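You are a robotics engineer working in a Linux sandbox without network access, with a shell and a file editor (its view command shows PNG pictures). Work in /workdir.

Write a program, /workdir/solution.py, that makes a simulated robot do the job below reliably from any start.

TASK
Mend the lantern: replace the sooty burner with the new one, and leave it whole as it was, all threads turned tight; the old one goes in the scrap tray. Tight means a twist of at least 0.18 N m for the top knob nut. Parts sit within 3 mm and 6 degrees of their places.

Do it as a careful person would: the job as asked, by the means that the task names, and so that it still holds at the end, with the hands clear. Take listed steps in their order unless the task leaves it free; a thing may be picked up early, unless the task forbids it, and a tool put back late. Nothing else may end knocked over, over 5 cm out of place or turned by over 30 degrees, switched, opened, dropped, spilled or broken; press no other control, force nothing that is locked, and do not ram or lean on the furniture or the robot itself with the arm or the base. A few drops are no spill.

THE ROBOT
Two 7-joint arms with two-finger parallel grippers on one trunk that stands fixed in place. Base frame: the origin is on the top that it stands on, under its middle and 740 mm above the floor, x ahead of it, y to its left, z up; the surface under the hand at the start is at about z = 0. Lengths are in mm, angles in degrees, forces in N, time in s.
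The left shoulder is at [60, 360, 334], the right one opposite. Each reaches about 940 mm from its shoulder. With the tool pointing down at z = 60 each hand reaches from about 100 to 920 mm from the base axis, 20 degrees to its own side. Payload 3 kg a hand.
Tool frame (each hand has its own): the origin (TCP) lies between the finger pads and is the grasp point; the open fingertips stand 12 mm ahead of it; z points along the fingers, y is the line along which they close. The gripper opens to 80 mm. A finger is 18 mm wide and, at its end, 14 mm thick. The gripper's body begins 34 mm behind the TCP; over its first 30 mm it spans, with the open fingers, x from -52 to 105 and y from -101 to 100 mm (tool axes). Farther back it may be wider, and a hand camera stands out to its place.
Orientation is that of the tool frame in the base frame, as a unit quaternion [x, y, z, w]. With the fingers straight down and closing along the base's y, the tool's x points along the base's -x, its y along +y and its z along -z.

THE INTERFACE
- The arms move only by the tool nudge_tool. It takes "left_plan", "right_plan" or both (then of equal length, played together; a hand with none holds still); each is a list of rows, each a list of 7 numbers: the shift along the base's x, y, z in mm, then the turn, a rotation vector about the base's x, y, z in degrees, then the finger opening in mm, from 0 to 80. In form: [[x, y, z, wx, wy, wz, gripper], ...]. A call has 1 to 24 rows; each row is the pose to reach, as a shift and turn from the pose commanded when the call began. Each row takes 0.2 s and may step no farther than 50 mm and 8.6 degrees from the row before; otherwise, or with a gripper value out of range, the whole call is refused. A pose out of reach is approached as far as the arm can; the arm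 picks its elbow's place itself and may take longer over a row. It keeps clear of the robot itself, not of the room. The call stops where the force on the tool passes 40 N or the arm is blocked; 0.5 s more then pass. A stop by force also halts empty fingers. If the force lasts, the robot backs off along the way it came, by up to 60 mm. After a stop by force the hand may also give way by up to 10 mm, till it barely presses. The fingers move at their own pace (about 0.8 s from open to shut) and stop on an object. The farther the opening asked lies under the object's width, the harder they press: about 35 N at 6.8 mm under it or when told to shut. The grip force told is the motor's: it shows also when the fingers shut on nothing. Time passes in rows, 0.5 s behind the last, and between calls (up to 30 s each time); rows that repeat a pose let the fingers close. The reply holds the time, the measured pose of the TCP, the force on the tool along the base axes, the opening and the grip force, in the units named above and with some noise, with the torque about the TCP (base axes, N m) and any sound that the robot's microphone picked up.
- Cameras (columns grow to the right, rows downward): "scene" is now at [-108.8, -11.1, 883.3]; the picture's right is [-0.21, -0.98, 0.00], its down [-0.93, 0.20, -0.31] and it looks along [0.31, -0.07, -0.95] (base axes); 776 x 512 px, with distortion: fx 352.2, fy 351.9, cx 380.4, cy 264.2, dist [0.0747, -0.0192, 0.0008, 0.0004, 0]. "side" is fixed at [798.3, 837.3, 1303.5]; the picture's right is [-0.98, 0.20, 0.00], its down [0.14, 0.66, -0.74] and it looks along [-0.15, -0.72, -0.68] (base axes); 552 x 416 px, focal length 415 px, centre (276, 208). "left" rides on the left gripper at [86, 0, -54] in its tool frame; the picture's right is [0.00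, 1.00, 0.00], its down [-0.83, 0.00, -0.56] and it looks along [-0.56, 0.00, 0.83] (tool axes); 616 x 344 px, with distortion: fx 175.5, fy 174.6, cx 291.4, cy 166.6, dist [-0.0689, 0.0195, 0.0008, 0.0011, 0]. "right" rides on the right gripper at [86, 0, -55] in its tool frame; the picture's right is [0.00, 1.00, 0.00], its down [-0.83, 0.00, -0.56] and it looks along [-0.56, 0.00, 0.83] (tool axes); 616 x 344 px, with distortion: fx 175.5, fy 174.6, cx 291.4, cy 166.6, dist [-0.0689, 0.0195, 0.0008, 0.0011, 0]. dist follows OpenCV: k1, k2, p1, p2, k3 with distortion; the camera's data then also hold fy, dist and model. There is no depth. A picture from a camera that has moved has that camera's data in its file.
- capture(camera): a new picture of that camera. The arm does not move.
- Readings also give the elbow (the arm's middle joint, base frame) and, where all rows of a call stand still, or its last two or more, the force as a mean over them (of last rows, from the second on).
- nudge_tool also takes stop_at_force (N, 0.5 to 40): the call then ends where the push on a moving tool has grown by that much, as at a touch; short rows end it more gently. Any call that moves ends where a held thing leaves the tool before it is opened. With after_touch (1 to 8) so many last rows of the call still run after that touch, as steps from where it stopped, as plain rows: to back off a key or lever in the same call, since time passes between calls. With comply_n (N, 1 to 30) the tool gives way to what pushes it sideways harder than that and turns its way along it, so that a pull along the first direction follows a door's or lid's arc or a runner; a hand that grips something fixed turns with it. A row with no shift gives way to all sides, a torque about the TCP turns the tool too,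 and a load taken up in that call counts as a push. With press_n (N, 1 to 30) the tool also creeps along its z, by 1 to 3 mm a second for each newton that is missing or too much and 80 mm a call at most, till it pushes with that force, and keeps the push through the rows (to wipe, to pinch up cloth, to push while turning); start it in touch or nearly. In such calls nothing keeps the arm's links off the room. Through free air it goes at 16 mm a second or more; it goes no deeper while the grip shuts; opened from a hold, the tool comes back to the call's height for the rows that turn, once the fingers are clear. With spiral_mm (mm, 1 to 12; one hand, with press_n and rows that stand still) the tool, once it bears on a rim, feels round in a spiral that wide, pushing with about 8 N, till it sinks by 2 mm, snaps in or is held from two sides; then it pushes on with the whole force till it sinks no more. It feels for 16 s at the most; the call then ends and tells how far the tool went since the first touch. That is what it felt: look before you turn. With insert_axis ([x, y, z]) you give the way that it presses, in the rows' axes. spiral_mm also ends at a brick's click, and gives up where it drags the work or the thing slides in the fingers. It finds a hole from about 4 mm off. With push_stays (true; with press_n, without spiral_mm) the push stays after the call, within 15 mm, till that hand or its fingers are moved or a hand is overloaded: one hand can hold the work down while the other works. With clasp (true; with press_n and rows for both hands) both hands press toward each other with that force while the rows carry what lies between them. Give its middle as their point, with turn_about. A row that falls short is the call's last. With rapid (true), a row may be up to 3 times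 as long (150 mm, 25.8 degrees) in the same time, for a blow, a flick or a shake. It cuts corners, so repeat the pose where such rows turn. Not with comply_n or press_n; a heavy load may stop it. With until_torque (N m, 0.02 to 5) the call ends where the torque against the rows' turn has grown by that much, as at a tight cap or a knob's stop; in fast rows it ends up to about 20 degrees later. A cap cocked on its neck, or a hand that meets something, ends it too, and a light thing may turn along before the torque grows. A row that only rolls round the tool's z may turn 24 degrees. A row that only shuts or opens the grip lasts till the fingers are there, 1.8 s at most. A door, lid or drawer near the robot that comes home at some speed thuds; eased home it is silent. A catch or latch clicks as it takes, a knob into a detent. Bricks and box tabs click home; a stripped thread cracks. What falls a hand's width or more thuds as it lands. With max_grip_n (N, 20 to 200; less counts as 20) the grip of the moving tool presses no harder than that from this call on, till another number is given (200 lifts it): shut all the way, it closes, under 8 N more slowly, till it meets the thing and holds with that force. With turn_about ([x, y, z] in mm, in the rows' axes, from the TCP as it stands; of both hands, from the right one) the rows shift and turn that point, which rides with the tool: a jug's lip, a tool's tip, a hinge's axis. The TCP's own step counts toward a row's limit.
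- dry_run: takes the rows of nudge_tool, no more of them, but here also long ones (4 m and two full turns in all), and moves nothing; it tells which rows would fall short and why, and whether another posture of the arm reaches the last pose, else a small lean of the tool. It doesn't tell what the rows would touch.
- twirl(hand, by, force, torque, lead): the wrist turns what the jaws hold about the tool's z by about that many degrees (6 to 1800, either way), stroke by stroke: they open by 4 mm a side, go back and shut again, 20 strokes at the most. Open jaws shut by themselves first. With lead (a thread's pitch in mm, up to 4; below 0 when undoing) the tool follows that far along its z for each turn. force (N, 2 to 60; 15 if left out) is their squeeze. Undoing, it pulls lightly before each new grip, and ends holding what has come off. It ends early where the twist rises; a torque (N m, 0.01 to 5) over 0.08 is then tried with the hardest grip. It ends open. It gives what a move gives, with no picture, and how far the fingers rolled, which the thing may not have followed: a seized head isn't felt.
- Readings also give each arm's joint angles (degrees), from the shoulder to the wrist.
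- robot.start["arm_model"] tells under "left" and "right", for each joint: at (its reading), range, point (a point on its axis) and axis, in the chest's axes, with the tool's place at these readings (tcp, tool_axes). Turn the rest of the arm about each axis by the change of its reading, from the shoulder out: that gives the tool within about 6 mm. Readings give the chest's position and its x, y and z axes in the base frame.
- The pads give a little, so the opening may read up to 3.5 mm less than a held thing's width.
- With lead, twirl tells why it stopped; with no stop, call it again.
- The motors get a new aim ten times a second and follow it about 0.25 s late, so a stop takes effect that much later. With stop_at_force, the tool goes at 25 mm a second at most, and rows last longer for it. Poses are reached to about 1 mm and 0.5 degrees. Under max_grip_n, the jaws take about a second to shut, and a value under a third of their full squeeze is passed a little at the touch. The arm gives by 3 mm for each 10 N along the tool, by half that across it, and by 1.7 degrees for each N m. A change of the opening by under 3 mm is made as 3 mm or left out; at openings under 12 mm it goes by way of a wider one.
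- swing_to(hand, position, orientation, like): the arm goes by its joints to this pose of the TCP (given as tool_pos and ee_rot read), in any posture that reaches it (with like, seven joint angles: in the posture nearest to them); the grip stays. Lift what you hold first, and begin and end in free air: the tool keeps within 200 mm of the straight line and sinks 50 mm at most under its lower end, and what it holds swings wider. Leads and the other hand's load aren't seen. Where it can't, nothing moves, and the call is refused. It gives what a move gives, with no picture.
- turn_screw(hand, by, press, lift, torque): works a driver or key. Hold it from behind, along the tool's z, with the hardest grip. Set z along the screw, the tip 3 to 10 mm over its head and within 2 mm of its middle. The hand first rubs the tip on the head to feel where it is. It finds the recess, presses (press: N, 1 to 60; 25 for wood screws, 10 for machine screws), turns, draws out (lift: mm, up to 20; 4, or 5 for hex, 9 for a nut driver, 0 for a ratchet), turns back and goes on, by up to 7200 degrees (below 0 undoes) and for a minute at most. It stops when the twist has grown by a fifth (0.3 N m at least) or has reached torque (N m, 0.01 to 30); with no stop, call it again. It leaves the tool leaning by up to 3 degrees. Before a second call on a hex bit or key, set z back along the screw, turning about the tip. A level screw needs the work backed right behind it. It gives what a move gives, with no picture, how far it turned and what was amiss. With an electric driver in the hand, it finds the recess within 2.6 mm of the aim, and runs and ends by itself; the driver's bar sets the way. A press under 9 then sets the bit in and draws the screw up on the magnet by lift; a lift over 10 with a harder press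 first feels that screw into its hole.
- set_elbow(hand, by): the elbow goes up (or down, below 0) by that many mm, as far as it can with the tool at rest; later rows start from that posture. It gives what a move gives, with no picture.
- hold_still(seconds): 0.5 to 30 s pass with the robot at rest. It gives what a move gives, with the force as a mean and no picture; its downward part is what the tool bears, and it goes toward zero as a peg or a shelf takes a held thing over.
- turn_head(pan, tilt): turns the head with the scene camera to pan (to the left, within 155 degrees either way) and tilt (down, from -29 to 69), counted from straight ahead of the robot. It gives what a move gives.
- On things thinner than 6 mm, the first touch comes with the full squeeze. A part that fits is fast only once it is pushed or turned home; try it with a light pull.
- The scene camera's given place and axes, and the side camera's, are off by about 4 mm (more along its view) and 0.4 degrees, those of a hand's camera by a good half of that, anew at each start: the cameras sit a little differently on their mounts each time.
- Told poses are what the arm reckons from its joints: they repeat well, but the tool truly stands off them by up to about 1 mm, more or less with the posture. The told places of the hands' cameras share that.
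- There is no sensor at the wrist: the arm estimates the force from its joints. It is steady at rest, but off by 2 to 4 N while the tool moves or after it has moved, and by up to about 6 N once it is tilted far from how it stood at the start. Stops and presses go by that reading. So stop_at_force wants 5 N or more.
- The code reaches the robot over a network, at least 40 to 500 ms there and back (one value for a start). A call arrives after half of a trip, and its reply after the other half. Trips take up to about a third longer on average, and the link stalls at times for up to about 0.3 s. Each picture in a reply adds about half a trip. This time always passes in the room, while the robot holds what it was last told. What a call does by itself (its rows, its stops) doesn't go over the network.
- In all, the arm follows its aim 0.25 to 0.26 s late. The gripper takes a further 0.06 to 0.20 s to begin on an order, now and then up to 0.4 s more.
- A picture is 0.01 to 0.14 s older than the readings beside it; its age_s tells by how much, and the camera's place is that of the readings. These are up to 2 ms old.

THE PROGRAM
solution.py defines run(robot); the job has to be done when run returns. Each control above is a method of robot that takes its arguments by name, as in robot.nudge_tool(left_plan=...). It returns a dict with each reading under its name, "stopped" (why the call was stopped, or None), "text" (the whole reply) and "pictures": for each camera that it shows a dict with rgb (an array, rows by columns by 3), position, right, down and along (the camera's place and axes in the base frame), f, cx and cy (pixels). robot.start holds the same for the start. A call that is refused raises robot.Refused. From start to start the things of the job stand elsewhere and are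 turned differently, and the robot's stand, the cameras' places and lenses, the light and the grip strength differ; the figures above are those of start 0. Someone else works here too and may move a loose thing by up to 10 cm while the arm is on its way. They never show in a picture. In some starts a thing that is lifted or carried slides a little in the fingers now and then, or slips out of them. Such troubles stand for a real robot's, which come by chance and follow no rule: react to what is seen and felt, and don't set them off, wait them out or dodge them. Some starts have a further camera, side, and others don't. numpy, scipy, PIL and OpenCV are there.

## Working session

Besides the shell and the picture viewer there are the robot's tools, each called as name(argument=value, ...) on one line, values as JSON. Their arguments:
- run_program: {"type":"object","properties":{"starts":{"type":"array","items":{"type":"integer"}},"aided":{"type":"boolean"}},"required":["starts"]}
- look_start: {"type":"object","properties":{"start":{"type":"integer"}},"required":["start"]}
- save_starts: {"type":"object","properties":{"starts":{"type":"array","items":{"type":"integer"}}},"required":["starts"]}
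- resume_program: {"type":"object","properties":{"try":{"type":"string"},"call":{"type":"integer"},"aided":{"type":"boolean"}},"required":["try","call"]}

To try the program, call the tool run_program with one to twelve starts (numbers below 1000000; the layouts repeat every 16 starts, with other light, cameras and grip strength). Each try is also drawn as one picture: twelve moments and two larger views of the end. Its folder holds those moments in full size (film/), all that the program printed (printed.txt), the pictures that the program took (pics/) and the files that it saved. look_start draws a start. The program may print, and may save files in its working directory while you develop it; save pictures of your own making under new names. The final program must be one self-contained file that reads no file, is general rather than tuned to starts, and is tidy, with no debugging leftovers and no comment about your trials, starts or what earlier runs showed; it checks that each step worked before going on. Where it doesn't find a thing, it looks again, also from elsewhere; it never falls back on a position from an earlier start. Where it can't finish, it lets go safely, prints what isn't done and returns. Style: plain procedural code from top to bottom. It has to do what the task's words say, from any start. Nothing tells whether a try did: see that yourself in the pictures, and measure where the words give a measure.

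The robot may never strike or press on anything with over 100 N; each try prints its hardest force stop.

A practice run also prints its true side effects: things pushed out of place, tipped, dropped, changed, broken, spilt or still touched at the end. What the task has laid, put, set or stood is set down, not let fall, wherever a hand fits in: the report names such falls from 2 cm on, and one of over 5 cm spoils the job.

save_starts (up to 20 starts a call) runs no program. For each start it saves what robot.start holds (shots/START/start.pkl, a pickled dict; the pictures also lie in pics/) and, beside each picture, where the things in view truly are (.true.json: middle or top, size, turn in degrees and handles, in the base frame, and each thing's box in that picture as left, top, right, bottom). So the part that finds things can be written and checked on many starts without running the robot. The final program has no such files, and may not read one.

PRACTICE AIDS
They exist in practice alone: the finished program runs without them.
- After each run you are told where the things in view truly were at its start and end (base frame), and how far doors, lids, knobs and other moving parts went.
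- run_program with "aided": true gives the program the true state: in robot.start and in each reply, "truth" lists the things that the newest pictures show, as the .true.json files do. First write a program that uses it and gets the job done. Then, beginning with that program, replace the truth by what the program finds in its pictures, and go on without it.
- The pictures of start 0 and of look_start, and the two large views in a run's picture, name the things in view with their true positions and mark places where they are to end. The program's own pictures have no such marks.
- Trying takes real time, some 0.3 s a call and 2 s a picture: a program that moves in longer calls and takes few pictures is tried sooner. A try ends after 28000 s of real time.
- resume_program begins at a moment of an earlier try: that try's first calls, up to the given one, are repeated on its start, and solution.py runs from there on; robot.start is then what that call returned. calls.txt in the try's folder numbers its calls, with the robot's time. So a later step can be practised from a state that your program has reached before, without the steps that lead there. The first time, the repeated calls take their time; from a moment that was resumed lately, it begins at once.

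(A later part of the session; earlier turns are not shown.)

```bash
cd /workdir && sed -n 1,380p src/p9_job.py
```

```text
# ---------------------------------------------------------------- handling the parts


def free_spots(world, name):
    """Places on the table with room for the part, and what it costs to go there."""
    part, (x, y) = PARTS[name], world['table'].T
    blocks = np.vstack([value for key, value in world['blocks'].items() if key != name] + [FEET])
    room = block_distances(np.column_stack([x, y, 0 * x]), blocks).min(1) - part['radius']
    away = np.hypot(x - world['where']['lantern'][0], y - world['where']['lantern'][1])
    free = (room > 22) & (away > 95 + part['radius'])
    spots = np.column_stack([x, y, np.tile([0, 0, 0, part['radius'], part['height']], (len(x), 1))])
    for other, balls in world['kept free'].items():
        if name not in WHOLE or WHOLE.index(other) < WHOLE.index(name):
            free &= (block_distances(balls[:, :3], spots) - balls[:, 3:]).min(0) > 0
    wanted = 130 if name in world['loose'] else 45
    return x[free], y[free], (away / 120 + np.maximum(wanted - room, 0) / 12)[free]


def spot_visits(x, y, costs, steps, headings):
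    """Chains and their costs for all pairs of a place and a heading."""
    count = len(headings)
    return visits(np.repeat(x, count), np.repeat(y, count), steps, np.tile(headings, len(x))), np.repeat(costs, count)


def clear_height(part):
    """How high the TCP has to be for the held part to pass over the rod."""
    return max(TRAVEL_HEIGHT, ROD_TOP + 17 + part['grip'])


def lantern_steps(name):
    """The steps of a visit to the lantern: where the rod shows beside the held part, over it, and down."""
    part = PARTS[name]
    return [(part['aside'], clear_height(part), part['tilt']), (part['back'], clear_height(part), part['tilt']),
            (part['back'], part['seat'] + part['grip'], part['tilt'])]


def table_steps(name, foot=0):
    part = PARTS[name]
    return [(part['back'], foot + part['grip'] + 55, part['tilt']), (part['back'], foot + part['grip'], part['tilt'])]


def lantern_errand(world, name, first=0):
    return visits(*world['where']['lantern'][:2], lantern_steps(name)[first:]), 0


def table_errand(world, name):
    x, y, foot = world['where'][name]
    return visits(x, y, table_steps(name, foot)), 0


def parking_errand(world, name):
    return spot_visits(*free_spots(world, name), table_steps(name), HEADINGS[::3])


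def tray_errand(world):
    """The hand stands steeper over the tray, to clear its rim."""
    x, y, _ = world['where']['tray']
    chains = np.vstack([visits(x + dx, y + dy, [(0, 130, tilt), (0, TRAY_FLOOR + 33, tilt)], HEADINGS[::2])
                        for tilt in (38, 20) for dx, dy in ((0, 0), (8, 8), (8, -8))])
    return chains, (38 - chains[:, 0, 4]) / 4 + np.hypot(chains[:, 0, 0] - x, chains[:, 0, 1] - y) / 6


def without(world, names):
    """The world as it will be with these things out of the way."""
    return dict(world, blocks={key: value for key, value in world['blocks'].items() if key not in names})


def side_spots(world, name):
    """Places from which a hand can take the part to the lantern: x, y, costs and the balls of that arm there."""
    part, bare = PARTS[name], without(world, [name] + (world['stack'] if 'sooty burner' in world['stack'] else []))
    hand = best_hand(bare, open_gap(part), lantern_errand(world, name), parking_errand(world, name))[0]
    chains, costs = promising(bare, hand, *parking_errand(world, name), open_gap(part))
    if len(chains):
        q, rooms, numbers = high_postures(dict(bare, joints=REST), hand, chains, costs, open_gap(part), None, 400)
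    if len(chains) == 0 or len(q) == 0:
        return [], [], [], []
    ends = chains[numbers, -1]
    descents = np.stack([at_height(ends, SWING_HEIGHT), ends], 1)
    low = follow(dict(bare, joints=REST), hand, q, descents, open_gap(part))[0]
    centres, radii, link = arm_balls(hand, low, open_gap(part))
    radii = np.broadcast_to(radii + np.where(link == 8, 5, 14) + AMPLE, centres.shape[:2])
    x, y, heading = ends[:, 0], ends[:, 1], np.radians(ends[:, 3])
    return (x + part['back'] * np.cos(heading), y + part['back'] * np.sin(heading),
            costs[numbers] + np.maximum(2 * AMPLE - rooms, 0), np.dstack([centres, radii]))


def reserve(world):
    """Keep places free for the parts that need most room, with room for the arm that handles them."""
    plans = []
    for attempt in range(5):
        plan, worst = dict(world, hand='left', **{'kept free': dict(world['kept free'])}), 0
        for name in ('mantle', 'globe', 'shade'):
            x, y, costs, balls = side_spots(plan, name)
            if len(x):
                best = np.argmin(costs + world['dice'].uniform(0, 3 * attempt, len(x)))
                plan['kept free'][name] = np.vstack([balls[best], [x[best], y[best], 20, PARTS[name]['radius'] + 25]])
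            worst = max(worst, costs[best] if len(x) else 99)
        plans.append((worst, plan['kept free']))
        if worst < 2 * AMPLE:
            break
    world['kept free'] = min(plans, key=lambda plan: plan[0])[1]


def over(world, place, back, z):
    """The pose at a height that brings the TCP to a place, or that far short of it."""
    heading = np.radians(here(world)[3])
    return here(world, x=place[0] - back * np.cos(heading), y=place[1] - back * np.sin(heading), z=z)


def feel_down(world, z, wanted, mm=5, force=6):
    """Sink toward z and give the height reached; a stop above the wanted height has to come twice."""
    x, y = here(world)[:2]
    reached = np.inf
    for _ in range(4):
        glide(world, [here(world, x=x, y=y, z=z)], mm, stop_at_force=force)
        last, reached = reached, tool(world, world['hand'])[0][2]
        if reached <= wanted or reached > last - 0.8:
            break
    return reached


def grasp(world, name, z):
    """Sink to the height z around the part and shut the fingers; gives whether they hold it."""
    part = PARTS[name]
    glide(world, [here(world, z=min(here(world)[2], z + 28))], 30)
    if feel_down(world, z, z + 1.5) < z + 3:
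        for _ in range(2):
            excess = set_gap(world, part['width'] - 8, max_grip_n=part['squeeze']) - part['width']
            if -4.5 < excess < 2.5:
                return True
            set_gap(world, open_gap(part))
            if excess < 0:
                break
            glide(world, [here(world, z=here(world)[2] + 2)])
    glide(world, [here(world, z=max(z + 55, TRAVEL_HEIGHT if name in world['stack'] else 0))], 25)
    return False


def lift(world, name):
    """Raise the grasped part off the rod or the table."""
    on_rod = name in world['stack']
    world['held'] = name
    forget(world, name)
    z = clear_height(PARTS[name]) if on_rod else here(world)[2] + 40
    if not glide(world, [here(world, z=z)], 14):
        raise Trouble('the %s does not come free' % name)


def let_go(world, z):
    """Open the fingers around the part and rise to the height z."""
    name, world['held'] = world['held'], None
    set_gap(world, open_gap(PARTS[name]))
    glide(world, [here(world, z=z)], 25)


def turning_costs(world, name, wanted):
    """What each heading costs: the wanted one least, those that have failed most."""
    costs = sum(12. * (np.abs(wrapped(HEADINGS - heading)) < 25) for heading in world['failed'].get(name, []))
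    return costs + (0 * HEADINGS if wanted is None else np.minimum(np.abs(wrapped(HEADINGS - wanted)) / 3, 9))


def fail(world, name):
    world['failed'].setdefault(name, []).append(here(world)[3])
    raise Missed(name)


def take(world, name):
    """Pick a part from the lantern or from the table."""
    part = PARTS[name]
    world['gap'][world['hand']], world['steps'] = open_gap(part), table_steps(name)
    chains = (lantern_errand(world, name, 1) if name in world['stack'] else table_errand(world, name))[0]
    chain = visit(world, chains, turning_costs(world, name, world['left at'].get(name)))
    if not still_there(world, name):
        raise Missed(name)
    x, y, foot = world['where'][name]
    glide(world, [over(world, (x, y), part['back'], chain[0, 2])])
    if not grasp(world, name, foot + part['grip']):
        fail(world, name)
    world['taken at'][name] = world['taken at'].get(name, 0) + here(world)[3] - world['left at'].pop(name, 0)
    lift(world, name)


def set_down(world, z):
    """Lower the held part till it stands, which it should with the TCP at z, and let go of it.

    If it meets something far higher up, another place is tried first.
    """
    glide(world, [here(world, z=z + 16)], 25)
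    if feel_down(world, z - 7, z + 2, 1.5) > z + 14 and 'table' not in world['failed']:
        world['table'] = world['table'][np.linalg.norm(world['table'] - here(world)[:2], axis=1) > 50]
        glide(world, [here(world, z=max(here(world)[2], z + 55))], 25)
        fail(world, 'table')
    let_go(world, z + 55)


def park(world, name, spots=None):
    """Stand the held part on the best of the spots (x, y, costs), or on any free place of the table."""
    visit(world, *spot_visits(*(spots or free_spots(world, name)), world['steps'], HEADINGS[::3]))
    back, z, _ = world['steps'][-1]
    set_down(world, z)
    record(world, name, *over(world, here(world), -back, 0)[:2], 0)
    world['left at'][name] = here(world)[3]
    world['kept free'].pop(name, None)
    if name not in world['loose']:
        still_there(world, name)


def line_up(world, name, chains, costs=0):
    """Bring the held part over the rod; gives the height of the TCP over the part's foot."""
    chain = visit(world, chains, costs)
    if not still_there(world, 'lantern'):
        raise Missed('lantern')
    offset = world['offset']
    if offset is None:
        world['stuck'] = True
        raise Missed(name)
    glide(world, [over(world, world['where']['lantern'] - offset, 0, chain[0, 2])], 30)
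    glide(world, [here(world, z=ROD_TOP + 5 - offset[2])], 20)
    return -offset[2]


def feel_for_hole(world, mm):
    """Let the hand feel round in a spiral till the held part slips down the rod; gives the height reached."""
    nudge(world, rows_to(world, np.array([here(world)] * 2)), press_n=5, spiral_mm=mm, insert_axis=[0, 0, -1])
    aim_here(world, world['hand'])
    check_held(world)
    return here(world)[2]


def thread(world, name):
    """Put the held part over the rod and down to its seat.  It may catch at the tip and at the foot of the thread."""
    part = PARTS[name]
    costs = turning_costs(world, 'rod', world['taken at'][name] if name in COVERS else None)
    hang = line_up(world, name, lantern_errand(world, name)[0], costs)
    seat, reached = part['seat'] + hang, here(world)[2]
    for _ in range(6):
        for z, mm in ((ROD_TOP - 14 + hang, 2), (seat + 6, 5), (seat - 4, 1.5)):
            if reached > z + 1.5:
                reached = feel_down(world, z, np.inf, mm)
            if reached > z + 1.5:
                break
        if reached > seat + 2.5:
            reached = feel_for_hole(world, 3 if reached - hang + part['height'] > ROD_TOP - 1 else 1.5)
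        if reached <= seat + 2.5:
            let_go(world, clear_height(part))
            return put_on(world, name)
    glide(world, [here(world, z=clear_height(part))], 14)
    world['stuck'] = 'rod' in world['failed']
    fail(world, 'rod')


def find_loose(world, name, on_rod=True):
    """Find a part that has left the fingers: on the table, in the tray or on the rod, whichever way up.

    A part that seems to be on the rod counts as raised, so that the fingers have to find it there.
    """
    view, place, lantern = look(world, world['hand']), here(world)[:2], world['where']['lantern']
    forget(world, name)
    world['left at'].pop(name, None)
    world['failed'].pop(name, None)
    if sight(world, view, name, place, 250, True):
        return
    if on_rod and np.linalg.norm(place - lantern[:2]) < 200:
        with suppress(Blocked):
            visit(world, *lantern_errand(world, name, 1))
        view, seat = look(world, world['hand']), PARTS[name]['seat']
        heights = [seat + THREAD_LENGTH] if name == 'nut' else [seat + 0.1, LEDGE]
        scores = [spot(view, [(name, z)], lantern, 5, [(0, 0, 0)])[1] - 0.2 * (z == LEDGE) for z in heights]
        if max(scores) > ON_ROD:
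            return put_on(world, name, heights[np.argmax(scores)] - seat)
    search(world, name, place, 300, True)


def scrap(world, name):
    """Lay the held burner in the tray."""
    aside = visit(world, *tray_errand(world))[0, :3] - world['where']['tray']
    if not still_there(world, 'tray'):
        raise Missed('tray')
    glide(world, [over(world, world['where']['tray'] + aside, 0, 130)])
    set_down(world, TRAY_FLOOR + 33)
    if not sight(world, look(world, world['hand']), name, here(world), NEAR):
        find_loose(world, name, on_rod=False)


def pick_anyhow(world, name, goals):
    """Pick a part from the table with the hand and tilt that suit both it and the goals (x, y, costs)."""
    part, (x, y, foot), options = PARTS[name], world['where'][name], []
    gap, grip, widths = open_gap(part), part['grip'], (part['width'] - 5, part['width'] + 3)
    if 'burner' in name:  # it may stand aslant, so it is taken lower down
        gap, grip, widths = 58, 18, (16, 40)
    costs, low = turning_costs(world, name, None), without(world, ['stand'])
    for back, tilt in ((2, 44), (4, 53), (2, 25), (0, 8)):
        source = visits(x, y, [(back, foot + grip + 60, tilt), (back, foot + grip, tilt)])
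        steps = [(back, grip + 60, tilt), (back, grip, tilt)]
        for hand in (world['hand'], OTHER[world['hand']]):
            room = min(room_for(low, hand, source, costs, gap), 2 * AMPLE)
            onward = room > SCANT and room_for(world, hand, *spot_visits(*goals, steps, HEADINGS[::3]), gap) > 0
            options.append((room + 10 * onward - len(options) / 4 - world['doubt'][hand] / 2, hand, source, steps))
        if max(option[0] for option in options) > 10 + AMPLE:
            break
    _, hand, source, world['steps'] = max(options, key=lambda option: option[0])
    use(world, hand)
    world['gap'][hand] = gap
    stand = world['blocks'].pop('stand', np.zeros((0, 7)))
    try:
        visit(world, source, costs)
    finally:
        world['blocks']['stand'] = stand
    if not still_there(world, name):
        raise Missed(name)
    x, y, foot = world['where'][name]
    glide(world, [over(world, (x, y), world['steps'][0][0], foot + grip + dz) for dz in (60, 24)], 30)
    if feel_down(world, foot + grip, foot + grip + 4) < foot + grip + 8:
        if widths[0] < set_gap(world, part['width'] - 8, max_grip_n=part['squeeze']) < widths[1]:
            return lift(world, name)
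    set_gap(world, gap)
    glide(world, [here(world, z=foot + grip + 60)], 25)
    fail(world, name)


def fallen_grips(world, name):
    """The ways to grip a part that has fallen over.

    Each has its place, the headings' deviation from the right one, the width between the fingers, and the TCP's
    height and tilt for taking it and for setting it down.  Held by its sides, the part can be tilted toward upright;
    held by its ends, it can only be moved to where there is more room.
    """
    part, middle, (turn, lean), grips = PARTS[name], world['where'][name][:2], world['stance'][name], []
    grip = part['height'] * (0.4 if 'burner' in name else 0.62)
    place = middle + (grip - part['height'] / 2) * pose_axes([0, 0, 0, turn, lean])[:2, 2]
    low = max(17, part['radius'] * (lean < 135))
    for way, tilt, then in ((0, -22, 58), (0, -8, 58), (0, 8, 58), (0, 35, 58),
                            (180, 55, -24), (180, 42, -24), (180, 28, -24), (180, 0, -24)):
        off, then = np.abs(wrapped(HEADINGS - turn - way)) * (lean < 135), np.clip(then, tilt - lean, tilt + lean)
        left = lean - abs(then - tilt)
        down = max(22, resting_height(name, left) + grip * np.cos(np.radians(left)))
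        grips.append((place, off, 2 * part['radius'], (max(low, 20 * (tilt > 45)), tilt), (down, then)))
    for tilt in (-20, 0, 25, 45) if lean < 135 else ():
        off = np.abs(wrapped(2 * (HEADINGS - turn - 90))) / 2
        grips.append((middle, off, part['height'], (low, tilt), (low, tilt)))
    return grips


def pick_fallen(world, name):
    """Pick up a part that lies on its side or stands on its head."""
    part, options = PARTS[name], []
    if part['radius'] > 1.2 * part['height']:
        raise Trouble('the %s lies upside down' % name)
    for place, off, width, (z, tilt), (down, then) in fallen_grips(world, name):
        source, gap = visits(*place, [(0, z + 70, tilt), (0, z, tilt)]), min(80, width + 28)
        errand = source[off < 13], (off / 3 + turning_costs(world, name, None))[off < 13]
        for hand in SIDE:
            room = min(room_for(world, hand, *errand, gap), AMPLE) - world['dice'].uniform(0, world['doubt'][hand])
            steps = [(0, down + 55, then), (0, down, then)]
            options.append((room + abs(then - tilt) / 6 - errand[1].min(), hand, errand, width, gap, steps))
    _, hand, errand, width, gap, world['steps'] = max(options, key=lambda option: option[0])
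    use(world, hand)
    world['gap'][hand] = gap
    x, y, z = visit(world, *errand)[-1, :3]
    world['loose'].add(name)
    glide(world, [here(world, x=x, y=y, z=z + dz) for dz in (70, part['radius'] + 18)], 30)
    shut = min(width, part['width']) - 8
    if feel_down(world, z, z + 4) < z + 7 and shut + 3 < set_gap(world, shut, max_grip_n=part['squeeze']) < width + 12:
        return lift(world, name)
    set_gap(world, gap)
    glide(world, [here(world, z=z + 70)], 25)
    fail(world, name)


def relay(world, name):
    """Move a part on the table to a place from which a hand can take it to the lantern."""
    for _ in range(3):
        x, y, costs, balls = side_spots(world, name)
        if len(x) == 0:
            raise Blocked('there is no room on the table for the %s' % name)
        pick_anyhow(world, name, (x, y, costs))
        goals = spot_visits(x, y, costs, world['steps'], HEADINGS[::3])
        if room_for(world, world['hand'], *goals, open_gap(PARTS[name])) > 0:
            park(world, name, (x, y, costs))
            place = world['where'][name]
```

```bash
cd /workdir && sed -n 381,700p src/p9_job.py
```

```text
            world['kept free'][name] = balls[(np.hypot(x - place[0], y - place[1]) + costs / 10).argmin()]
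            del world['left at'][name]
            return
        free_x, free_y, _ = free_spots(world, name)
        park(world, name, (free_x, free_y, np.hypot(free_x - x[0], free_y - y[0]) / 30))
    raise Blocked('the %s could not be brought within reach' % name)


def fetch(world, name):
    """Take a part from the table with a hand that can bring it to the lantern."""
    for attempt in range(2):
        hand, room = best_hand(world, open_gap(PARTS[name]), table_errand(world, name), lantern_errand(world, name))
        if name == 'nut':
            turner = nut_stroke(world, ('left', 'right'))[0]
            if room_for(world, turner, *table_errand(world, name), open_gap(PARTS[name])) > 0:
                hand = turner
        if room > SCANT or attempt:
            break
        relay(world, name)
    use(world, hand)
    take(world, name)
    world['kept free'].pop(name, None)


# ---------------------------------------------------------------- the nut


def nut_visits(world, half, way):
    """Chains that come down on the nut and turn by twice half, to the left (way 1) or to the right (-1)."""
    chains = visits(*world['where']['lantern'][:2], [(0, TRAVEL_HEIGHT, 0), (0, NUT_GRIP + 0.1, 0), (0, NUT_GRIP, 0)])
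    chains[..., 3] += way * half * np.array([-1, -1, 1])
    return chains


def nut_stroke(world, hands):
    """The hand for the nut and half the longest stroke that it has room for."""
    options = []
    for half in (87, 65, 45, 30, 18):
        for hand in hands:
            room = room_for(world, hand, nut_visits(world, half, 1), 0, 40) - world['doubt'][hand]
            if room >= AMPLE + 2:
                return hand, half
            options.append((room, hand, half))
    return max(options)[1:]


def stroke(world, angle, degrees=22, **options):
    """Grip the nut and turn it by the angle, in rows of that many degrees; gives how far it turned."""
    hand, part, before = world['hand'], PARTS['nut'], here(world)
    gap = world['gap'][hand] = part['width'] - 8
    poses = between(before, before + [0, 0, PITCH * angle / 360, angle, 0], 45, degrees)[:23]
    rows = np.vstack([[0, 0, 0, 0, 0, 0, gap], rows_to(world, poses)])
    reply = nudge(world, rows, max_grip_n=part['squeeze'], **options)
    after = poses[-1]
    if reply['stopped'] or 'out of reach' in reply['text']:
        aim_here(world, hand)
        after[3] = before[3] + angle / 2 + wrapped(here(world)[3] - before[3] - angle / 2)
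    if 'press_n' in options:
        after[2] = tool(world, hand)[0][2] - GIVE * reply[hand + '_wrist_force'][2]
    aim_at(world, after)
    if abs(reply[hand + '_finger_gap'] - part['width']) > 4:
        world['held'] = None
        raise Dropped('nut')
    return abs(after[3] - before[3])


def release(world):
    """Ease the press on the nut and open the fingers; gives the twist that they bore."""
    hand = world['hand']
    torque, eased = world['reply'][hand + '_torque'][2], here(world, z=tool(world, hand)[0][2])
    rows = rows_to(world, np.array([eased, eased]))
    world['held'], world['gap'][hand], rows[1, 6] = None, 40, 40
    nudge(world, rows)
    aim_at(world, eased)
    return torque - world['reply'][hand + '_torque'][2]


def go_back(world, start, z, half, way):
    """Come to the start of the next stroke, which is planned anew if the elbow has drifted."""
    hand, start = world['hand'], at_height(start, z)
    centred = start + [0, 0, 0, way * half + wrapped(here(world)[3] - start[3] - way * half), 0]
    nudge(world, rows_to(world, np.vstack([centred, between(centred, start, 45, 22)])))
    aim_at(world, at_height(start, tool(world, hand)[0][2]))
    if abs(here(world)[2] - z) > 1.5:
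        glide(world, [start])
    swept = np.array([[start, start + [0, 0, 0, 2 * half * way, 0]]])
    if follow(world, hand, world['joints'][hand][None], swept, 40)[1][0] < min(0, world['stroke room'] - 3):
        glide(world, [here(world, z=TRAVEL_HEIGHT)], 25)
        visit(world, nut_visits(world, half, way))
        glide(world, [here(world, x=start[0], y=start[1]), here(world, x=start[0], y=start[1], z=z + 18)], 30)
        feel_down(world, z, z + 1.5)
        return stroke_start(world, half, way)
    return start


def stroke_start(world, half, way):
    """Take the pose as the start of the strokes, and note how much room they have."""
    start = here(world, tilt=0)
    glide(world, [start])
    swept = np.array([[start, start + [0, 0, 0, 2 * half * way, 0]]])
    world['stroke room'] = follow(world, world['hand'], world['joints'][world['hand']][None], swept, 40)[1][0]
    return start


def comes_free(world):
    """Pull lightly on the held nut; if the lantern hangs on it, go down again."""
    hand, z = world['hand'], here(world)[2]
    before = world['robot'].hold_still(seconds=0.5)[hand + '_wrist_force'][2]
    free = glide(world, [here(world, z=z + 7)], 2.5, stop_at_force=7)
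    if free and world['robot'].hold_still(seconds=0.5)[hand + '_wrist_force'][2] > before - 4:
        return True
    glide(world, [here(world, z=z)], 3)
    return False


def unscrew(world, half):
    """Undo the nut and lift it off.  The first turn is made under pressure, so that the lantern stays."""
    world['gap'][world['hand']], world['steps'] = 50, table_steps('nut')
    visit(world, nut_visits(world, half, 1))
    if not still_there(world, 'nut'):
        raise Missed('lantern')
    glide(world, [over(world, world['where']['nut'], 0, TRAVEL_HEIGHT)])
    if not grasp(world, 'nut', NUT_GRIP):
        raise Missed('nut')
    start, due = stroke_start(world, half, 1), THREAD_TURN + 140
    turned = stroke(world, min(2 * half, 50), 8, press_n=11)
    for _ in range(150):
        if turned >= due - 1:
            if comes_free(world):
                return lift(world, 'nut')
            due += 2 * half
        if due > 2 * THREAD_TURN:
            break
        release(world)
        start = go_back(world, start, NUT_GRIP + min(THREAD_LENGTH, PITCH * turned / 360), half, 1)
        turned += stroke(world, max(10, (due - turned - 0.5) % (2 * half) + 0.5))
    raise Trouble('the nut does not come off')


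def seat_nut(world, half):
    """Find the rod's tip with the held nut: where it fits, it sinks 2 mm lower than beside it."""
    hang = line_up(world, 'nut', nut_visits(world, half, -1))
    aim, axes = here(world), tool_axes(here(world))
    glide(world, [aim + [*(4 * axes[:, 1]), 0, 0]])
    rim = feel_down(world, ROD_TOP + hang - 7, ROD_TOP + hang + 1.5, 1.5)
    for k in range(50 if rim > ROD_TOP + hang - 5 else 0):
        hop = aim + [*(np.sqrt(k) * axes[:, :2] @ [0.65 * np.cos(2.4 * k), 0.42 * np.sin(2.4 * k)]), 0, 0]
        poses = [here(world, z=rim + 2.5)] + [at_height(hop, rim + dz) for dz in (2.5, 2.5, 0.5, -1, -2.5)]
        nudge(world, rows_to(world, np.array(poses)))
        aim_at(world, poses[-1])
        check_held(world)
        if tool(world, world['hand'])[0][2] < rim - 1.2:
            return
    glide(world, [here(world, z=TRAVEL_HEIGHT)], 14)
    world['stuck'] = 'rod' in world['failed']
    fail(world, 'rod')


def screw_on(world, half):
    """Set the nut on the rod and run it down, pressing to keep the lantern still.  The last strokes are short."""
    seat_nut(world, half)
    start, turned, twists = stroke_start(world, half, -1), 0, [0, 0, 0]
    put_on(world, 'nut')
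    while np.mean(twists[-3:]) < TIGHT + 0.06 and len(twists) < 150 and turned < THREAD_TURN + 1100:
        angle = min(2 * half, THREAD_TURN - 70 - turned)
        turned += stroke(world, -20, 4, press_n=11) if angle < 20 else stroke(world, -angle, press_n=8)
        twists.append(release(world) * (angle < 20))
        start = go_back(world, start, NUT_GRIP + max(0, THREAD_LENGTH - PITCH * turned / 360), half, -1)
    world['twist'] = np.mean(twists[-3:])
    glide(world, [here(world, z=TRAVEL_HEIGHT)], 25)


# ---------------------------------------------------------------- the job


def begin(robot):
    """What the program knows, about the arms, about the things, and about how the job is going."""
    world = {'robot': robot, 'dice': np.random.default_rng(0), 'hand': 'left', 'held': None, 'joints': {}, 'pose': {},
             'aim': {}, 'gap': dict.fromkeys(SIDE, 80), 'mount': {}, 'mount errors': {'left': [], 'right': []},
             'scene shift': np.zeros(3), 'where': {}, 'stance': {}, 'blocks': {}, 'refuted': {}, 'kept free': {},
             'stack': ['sooty burner'] + WHOLE[1:], 'raised': 0, 'left at': {}, 'taken at': {}, 'prepared': False,
             'refused': {'left': [], 'right': []}, 'loose': set(), 'tight': False,
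             'twist': 0, 'stuck': False, 'failed': {}, 'doubt': dict.fromkeys(SIDE, 0)}
    note(world, robot.start)
    for hand in SIDE:
        aim_here(world, hand)
    return world


def prepare(world):
    """Bring the new burner within reach and keep room for the parts that need most."""
    relay(world, 'burner')
    reserve(world)
    world['prepared'] = True


def pick_next(world):
    """Take the part whose turn it is."""
    stack = world['stack']
    for name in [name for name in PARTS if name not in stack and not (name == 'sooty burner' and scrapped(world))]:
        if name in world['loose']:
            return inspect(world, name)
        if fallen(world, name):
            return pick_fallen(world, name)
    if not world['prepared']:
        return prepare(world)
    if 'sooty burner' not in stack and not world['raised'] and stack != WHOLE:
        if scrapped(world):
            return fetch(world, WHOLE[len(stack)])
        return pick_anyhow(world, 'sooty burner', [[value] for value in (*world['where']['tray'][:2], 0)])
    name = stack[-1]
    if world['raised'] and name in world['failed']:
        return find_loose(world, name, on_rod=False)
    if name == 'nut' and not world['raised']:
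        hand, half = nut_stroke(world, ('left', 'right'))
        use(world, hand)
        return unscrew(world, half)
    onward = tray_errand(world) if name == 'sooty burner' else parking_errand(world, name)
    use(world, best_hand(world, open_gap(PARTS[name]), lantern_errand(world, name), onward)[0])
    take(world, name)


def place_held(world):
    """Put the held part where it belongs at this stage."""
    name = world['held']
    if name == 'sooty burner':
        scrap(world, name)
    elif not scrapped(world) or name != WHOLE[len(world['stack'])] or world['steps'] != table_steps(name):
        park(world, name)
    elif name == 'nut':
        screw_on(world, nut_stroke(world, [world['hand']])[1])
    else:
        thread(world, name)


def next_step(world):
    """Pick or place a part.  A part that cannot be brought to its place is put down, to be gripped anew."""
    name = world['held']
    try:
        if name is None:
            pick_next(world)
        elif world['stuck']:
            world['stuck'] = False
            park(world, name)
        else:
            place_held(world)
            world['doubt'], world['failed'] = dict.fromkeys(SIDE, 0), {}
    except Blocked:
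        world['doubt'][world['hand']] += 12
        world['stuck'] = world['held'] is not None
        if world['doubt'][world['hand']] > 30:
            world['kept free'] = {}
        raise
    except Dropped as dropped:
        name, world['stuck'] = str(dropped), False
        set_gap(world, open_gap(PARTS[name]))
        glide(world, [here(world, z=max(here(world)[2], clear_height(PARTS[name])))], 25)
        find_loose(world, name)
        raise


def finish(world):
    """Take the hand away and see that the lantern stands whole."""
    whole = sight(world, look(world, world['hand']), 'lantern', world['where']['lantern'], NEAR)
    rise(world)
    if not whole:
        raise Trouble('the lantern does not look whole')


def mend(world):
    """Go step by step till the lantern is whole and its nut tight."""
    survey(world)
    setbacks = 0
    while setbacks < 30 and world['reply']['time_s'] < 4000:
        if world['stack'] == WHOLE and world['twist'] >= TIGHT:
            return finish(world)
        try:
            next_step(world)
        except (Missed, world['robot'].Refused):
            setbacks += 1
    raise Trouble('there were too many setbacks')


def let_go_safely(world):
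    """Stand what the hand holds on the table, or else on what is under it, and bring the hand up."""
    name = world['held']
    if name and np.linalg.norm(here(world)[:2] - world['where']['lantern'][:2]) > 12:
        with suppress(Trouble, Missed):
            park(world, name)
    if world['held']:
        feel_down(world, 25, np.inf)
        world['held'] = None
    set_gap(world, min(80, world['reply'][world['hand'] + '_finger_gap'] + 24))
    glide(world, [here(world, z=max(here(world)[2], TRAVEL_HEIGHT + 35))], 25)


def run(robot):
    """Do the job, and say what is left undone."""
    world = begin(robot)
    try:
        mend(world)
    except (Trouble, Missed, robot.Refused) as trouble:
        print('Stopped:', trouble)
        with suppress(robot.Refused):
            let_go_safely(world)
    left = [] if scrapped(world) else ['the old burner is not in the scrap tray']
    left += ['the %s is not on the lantern' % name for name in WHOLE if name not in world['stack']]
    left += [] if world['twist'] >= TIGHT or 'sooty burner' in world['stack'] else ['the nut is not tight']
    print('Not done: ' + '; '.join(left) if left else 'The lantern is mended.')
```

```bash
cd /workdir && cat src/p3_move.py src/p4_know.py
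```

```text
# ---------------------------------------------------------------- moving


def note(world, reply):
    world['reply'] = reply
    for hand in SIDE:
        world['joints'][hand] = np.array(reply[hand + '_joint angles'], float)
    return reply


def tool(world, hand):
    """The measured place and axes of a tool."""
    reply = world['reply']
    return np.array(reply[hand + '_tool_pos'], float), Rotation.from_quat(reply[hand + '_ee_rot']).as_matrix()


def aim_here(world, hand):
    """Take the measured pose as the commanded one, as the robot does after a stop."""
    place, axes = world['aim'][hand] = tool(world, hand)
    heading, tilt = np.degrees(np.arctan2([axes[0, 1], axes[2, 0]], [-axes[1, 1], -axes[2, 2]]))
    world['pose'][hand] = np.array([*place, heading, tilt])


def aim_at(world, pose):
    """Note the pose that the working hand has been told."""
    world['pose'][world['hand']], world['aim'][world['hand']] = pose, (pose[:3], tool_axes(pose))


def nudge(world, rows, **options):
    plan = {world['hand'] + '_plan': np.array(rows, float).tolist()}
    return note(world, world['robot'].nudge_tool(**plan, **options))


def rows_to(world, poses):
    """The rows that take the working hand through the poses."""
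    place, axes = world['aim'][world['hand']]
    turns = Rotation.from_matrix(tool_axes(poses) @ axes.T).as_rotvec(degrees=True)
    for i in range(1, len(turns)):
        if np.linalg.norm(turns[i] - turns[i - 1]) > 180:
            turns[i] *= 1 - 360 / np.linalg.norm(turns[i])
    return np.column_stack([poses[:, :3] - place, turns, np.full(len(poses), world['gap'][world['hand']])])


def check_held(world):
    """Raise Dropped if the part that the hand should hold has left it."""
    name, hand, reply = world['held'], world['hand'], world['reply']
    if name and (reply[hand + '_finger_gap'] < world['gap'][hand] + 3 or 'left the tool' in reply['text']):
        world['held'] = None
        raise Dropped(name)


def is_level(world):
    """Whether the working hand is in a pose from which it can glide; a swing may leave it rolled or far up."""
    return np.abs(tool_axes(here(world)) - world['aim'][world['hand']][1]).max() < 0.06 and here(world)[2] < 700


def glide(world, path, mm=45, **options):
    """Move the working hand through the poses; gives False if it was stopped or held back.

    Among the things on the table, and wherever there is little room, the hand goes down slowly and stops at a touch.
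    """
    if not is_level(world):
        return False
    hand = world['hand']
    path = np.vstack([world['pose'][hand], path])
    path[1:, 3] += path[0, 3] + wrapped(path[1, 3] - path[0, 3]) - path[1, 3]
    legs = [between(a, b, mm) for a, b in zip(path, path[1:]) if not np.allclose(a, b, atol=0.05)]
    poses = np.vstack([np.vstack([leg, leg[-1:]]) for leg in legs])[:-1] if legs else path[-1:]
    low = min(path[:, 2].max() - 5, TRAVEL_HEIGHT - 5 if world['tight'] else LOW_HEIGHT)
    slow = np.logical_or.accumulate((poses[:, 2] < low) & (np.diff(poses[:, 2], prepend=path[0, 2]) < 0))
    while len(poses):
        later = (np.abs(poses[:24, 3:] - world['pose'][hand][3:]).sum(1) > 95) | (slow[:24] != slow[0])
        count = later.argmax() if later.any() else len(later)
        touch = {'stop_at_force': 12} if slow[0] else {}
        reply = nudge(world, rows_to(world, poses[:count]), **{**touch, **options})
        last, poses, slow = poses[count - 1], poses[count:], slow[count:]
        aim_at(world, last)
        stopped = reply['stopped'] or 'out of reach' in reply['text']
        if stopped or np.linalg.norm(tool(world, hand)[0] - last[:3]) > 6:
            aim_here(world, hand)
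            check_held(world)
            return False
    check_held(world)
    return True


def here(world, **changes):
    """The commanded pose of the working hand with some of x, y, z, heading and tilt changed."""
    pose = world['pose'][world['hand']].copy()
    for i, key in enumerate(('x', 'y', 'z', 'heading', 'tilt')):
        pose[i] = changes.get(key, pose[i])
    return pose


def set_gap(world, gap, **options):
    """Open or shut the fingers and give the opening that they reach."""
    world['gap'][world['hand']] = gap
    nudge(world, [[0, 0, 0, 0, 0, 0, gap]], **options)
    return world['reply'][world['hand'] + '_finger_gap']


def swing(world, hand, way):
    """Swing through the postures in stretches that are nearly straight; gives False if the robot refuses."""
    for goal in way:
        start = world['joints'][hand]
        for count in (1, 2, 3, 4):
            tcp = link_frames(hand, np.linspace(start, goal, 2 * count + 1))[1][:, 8]
            sag = np.minimum(tcp[:-1:2, 2], tcp[2::2, 2]) - tcp[1::2, 2]
            if np.linalg.norm(tcp[1::2] - (tcp[:-1:2] + tcp[2::2]) / 2, axis=1).max() < 130 and sag.max() < 25:
                break
        for q in np.linspace(start, goal, count + 1)[1:]:
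            axes, origins = link_frames(hand, q[None])
            try:
                reply = note(world, world['robot'].swing_to(
                    hand=hand, position=origins[0, 8].tolist(), like=q.tolist(),
                    orientation=Rotation.from_matrix(axes[0, 8]).as_quat().tolist()))
            except world['robot'].Refused:
                world['refused'][hand] += [q, (q + world['joints'][hand]) / 2]
                return False
            aim_here(world, hand)
            check_held(world)
            if reply['stopped'] or np.abs(world['joints'][hand] - q).max() > 25:
                return False
    return True


def open_gap(part):
    return min(80, part['width'] + 24)


def load_of(world):
    """The finger opening to allow for, and the radius and hang of the held part."""
    part = PARTS.get(world['held'])
    if part:
        return open_gap(part), (part['radius'], part['grip'])
    return world['gap'][world['hand']], None


def rise(world):
    """Bring the working hand up to where it may swing."""
    x, y, z, heading, tilt = here(world)
    if z < SWING_HEIGHT - 20:
        dx, dy, turn = (axis.ravel() for axis in np.meshgrid([0, 70, -70], [0, 70, -70], [0, 20, -20]))
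        chains = visits(x + dx, y + dy, [(0, SWING_HEIGHT, tilt)], heading + turn)
        ways = straight_ways(world, world['hand'], chains, np.hypot(dx, dy) / 40, *load_of(world))
        glide(world, ways[0][2] if ways and ways[0][1] > 0 else [here(world, z=max(z, TRAVEL_HEIGHT))])


def rest(world, hand):
    """Put an arm in its resting posture, well above the work."""
    world['hand'] = hand
    for _ in range(4):
        q = world['joints'][hand]
        if np.abs(q - REST[hand]).max() < 12:
            return
        rise(world)
        swing(world, hand, joint_way(world, hand, REST[hand][None], 0, *load_of(world)))
    raise Trouble('the %s arm found no way to its resting place' % hand)


def use(world, hand):
    if hand != world['hand']:
        rest(world, world['hand'])
        world['hand'] = hand


def reachable(world, path):
    """Ask the robot whether the arm would get through the path."""
    path = np.vstack([here(world), path])
    poses = np.vstack([between(a, b, 1000, 80) for a, b in zip(path, path[1:])])
    reply = world['robot'].dry_run(**{world['hand'] + '_plan': rows_to(world, poses[:24]).tolist()})
    return 'fall short' not in reply['text']


def alike(chains, pose):
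    """Which of the chains begin near the pose."""
    change = chains[:, 0] - pose
    return (np.abs(change[:, :3]).max(1) < 18) & (np.abs(wrapped(change[:, 3:])).max(1) < 18)


def visit(world, chains, costs=0):
    """Take the working hand to the first pose of the best of the chains; gives that chain."""
    hand, (gap, load), needed = world['hand'], load_of(world), AMPLE
    chains, costs = promising(world, hand, chains, costs, gap)
    for attempt in range(6 if len(chains) else 0):
        ways = straight_ways(world, hand, chains, costs, gap, load) if is_level(world) else []
        score, room = ways[0][:2] if ways else (-99, -99)
        if room < needed or score < AMPLE - 5 - costs.min():
            rooms, numbers = high_postures(world, hand, chains, costs, gap, load)[1:]
            better = len(rooms) and attempt < 2 and min(rooms[0], 2 * AMPLE) - costs[numbers[0]] > score + 5
        else:
            better = False
        way = None if better else next((way for way in ways[:4] if reachable(world, way[2])), None)
        if way:
            world['tight'], path = way[1] < 0, way[2]
            if glide(world, path[:3]):
                path[:, 3] += here(world)[3] - path[2, 3]
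                return path[2:]
            glide(world, [here(world, z=max(here(world)[2], TRAVEL_HEIGHT))], 20)
            costs = costs + 20 * alike(chains, path[2])
            continue
        if ways and not better and attempt:
            world['refused'][hand].append(world['joints'][hand])
            costs = costs + 10 * alike(chains, ways[0][2][2])
        rise(world)
        high, rooms, numbers = high_postures(world, hand, chains, costs, gap, load)
        if len(high):
            swing(world, hand, joint_way(world, hand, high, costs[numbers] - rooms, gap, load))
        needed = 0
    raise Blocked('the %s arm found no clear way' % hand)


def room_for(world, hand, chains, costs, gap):
    """How much room a hand has for the best few of the chains, with the other arm at rest."""
    chains, costs = promising(world, hand, chains, costs, gap)
    rooms = high_postures(dict(world, joints=REST), hand, chains, costs, gap, None)[1] if len(chains) else []
    return np.sort(np.append(rooms, [SCANT - 20] * 3))[-3:].mean()


def best_hand(world, gap, *errands):
    """The hand with the most room for all the errands (chains and costs), and that room.

    The hand at work is kept if it has enough.
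    """
    rooms = {}
    for hand in (world['hand'], OTHER[world['hand']]):
        room = min(room_for(world, hand, *errand, gap) for errand in errands)
        rooms[hand] = room - 3 * (hand != world['hand']) - world['doubt'][hand]
        if rooms[hand] >= AMPLE:
            break
    hand = max(rooms, key=rooms.get)
    return hand, rooms[hand]
# ---------------------------------------------------------------- where things are

# The feet of the mast and of the arms, as blocks.
FEET = np.array([[0, 0, 0, 35, 0, 55, 100], [20, 360, 0, 55, 35, 62, 140], [20, -360, 0, 55, 35, 62, 140]])


def pieces_of(world, name):
    """A thing as a list of names and heights.  The lantern's top part may have caught above its seat."""
    stack = world['stack'] if name == 'lantern' else []
    return [(name, 0)] + [(part, PARTS[part]['seat'] + world['raised'] * (part == stack[-1])) for part in stack]


def record(world, name, x, y, foot, turn=0, lean=0):
    """Note where a thing is, and the room that it takes.  A leaning part counts as upright about its middle."""
    world['where'][name], world['stance'][name] = np.array([x, y, foot], float), (turn, lean)
    if name == 'lantern':
        blocks = [[x, y, 0, 0, 0, 56, 62], [x, y, 0, 0, 0, 36, 81], [x, y, 0, 0, 0, 8, ROD_TOP]]
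        for part, seat in pieces_of(world, name)[1:]:
            record(world, part, x, y, seat)
    elif name == 'leaflet':
        k, across = np.arange(8), np.radians(turn + 90)
        near, far = 19 * k - 88, np.maximum(56, 97 - 19 * k)
        blocks = np.column_stack(np.broadcast_arrays(
            x + (near + far) / 2 * np.cos(across), y + (near + far) / 2 * np.sin(across), turn,
            210, (far - near) / 2, 6, 33.5 * (k + 1)))
    elif name == 'tray':
        blocks = [[x, y, turn, 68, 53, 2, 30]]
    elif name == 'stand':
        blocks = [[x, y, turn, 50, 50, 0, 13], [x, y, 0, 0, 0, 3, 21]]
    else:
        radius, half, slant = PARTS[name]['radius'], PARTS[name]['height'] / 2, abs(np.sin(np.radians(lean)))
        blocks = [[x, y, 0, 0, 0, np.hypot(radius, half * slant), foot + half + max(half, radius * slant)]]
    world['blocks'][name] = np.array(blocks, float)


def forget(world, name):
    """Note that a part has left its place."""
    world['blocks'].pop(name, None)
    world['stance'][name] = 0, 0
    if name in world['stack']:
        world['stack'].remove(name)
        world['raised'] = 0


def put_on(world, name, raised=0):
    world['stack'].append(name)
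    world['raised'] = raised
    record(world, 'lantern', *world['where']['lantern'])


def fallen(world, name):
    return world['stance'].get(name, (0, 0))[1] > 45


def scrapped(world):
    """Whether the old burner is known to lie in the tray."""
    if 'sooty burner' in [*world['stack'], *world['loose']] or 'sooty burner' not in world['blocks']:
        return False
    return block_distances(world['where']['sooty burner'] - [0, 0, 99], world['blocks']['tray'])[0] < 0


def note_room(world):
    """Keep the arms off what stands on the far side of the table, and off the wall at its left end."""
    wall = max(442, world['where'].get('tray', [0, 0])[1] + 215)
    world['blocks']['room'] = np.array([[750, -750, 0, 300, 500, 0, 115], [1000, 0, 0, 300, 900, 0, 200],
                                        [672, wall + 500, 0, 500, 500, 0, 2000.]])
```

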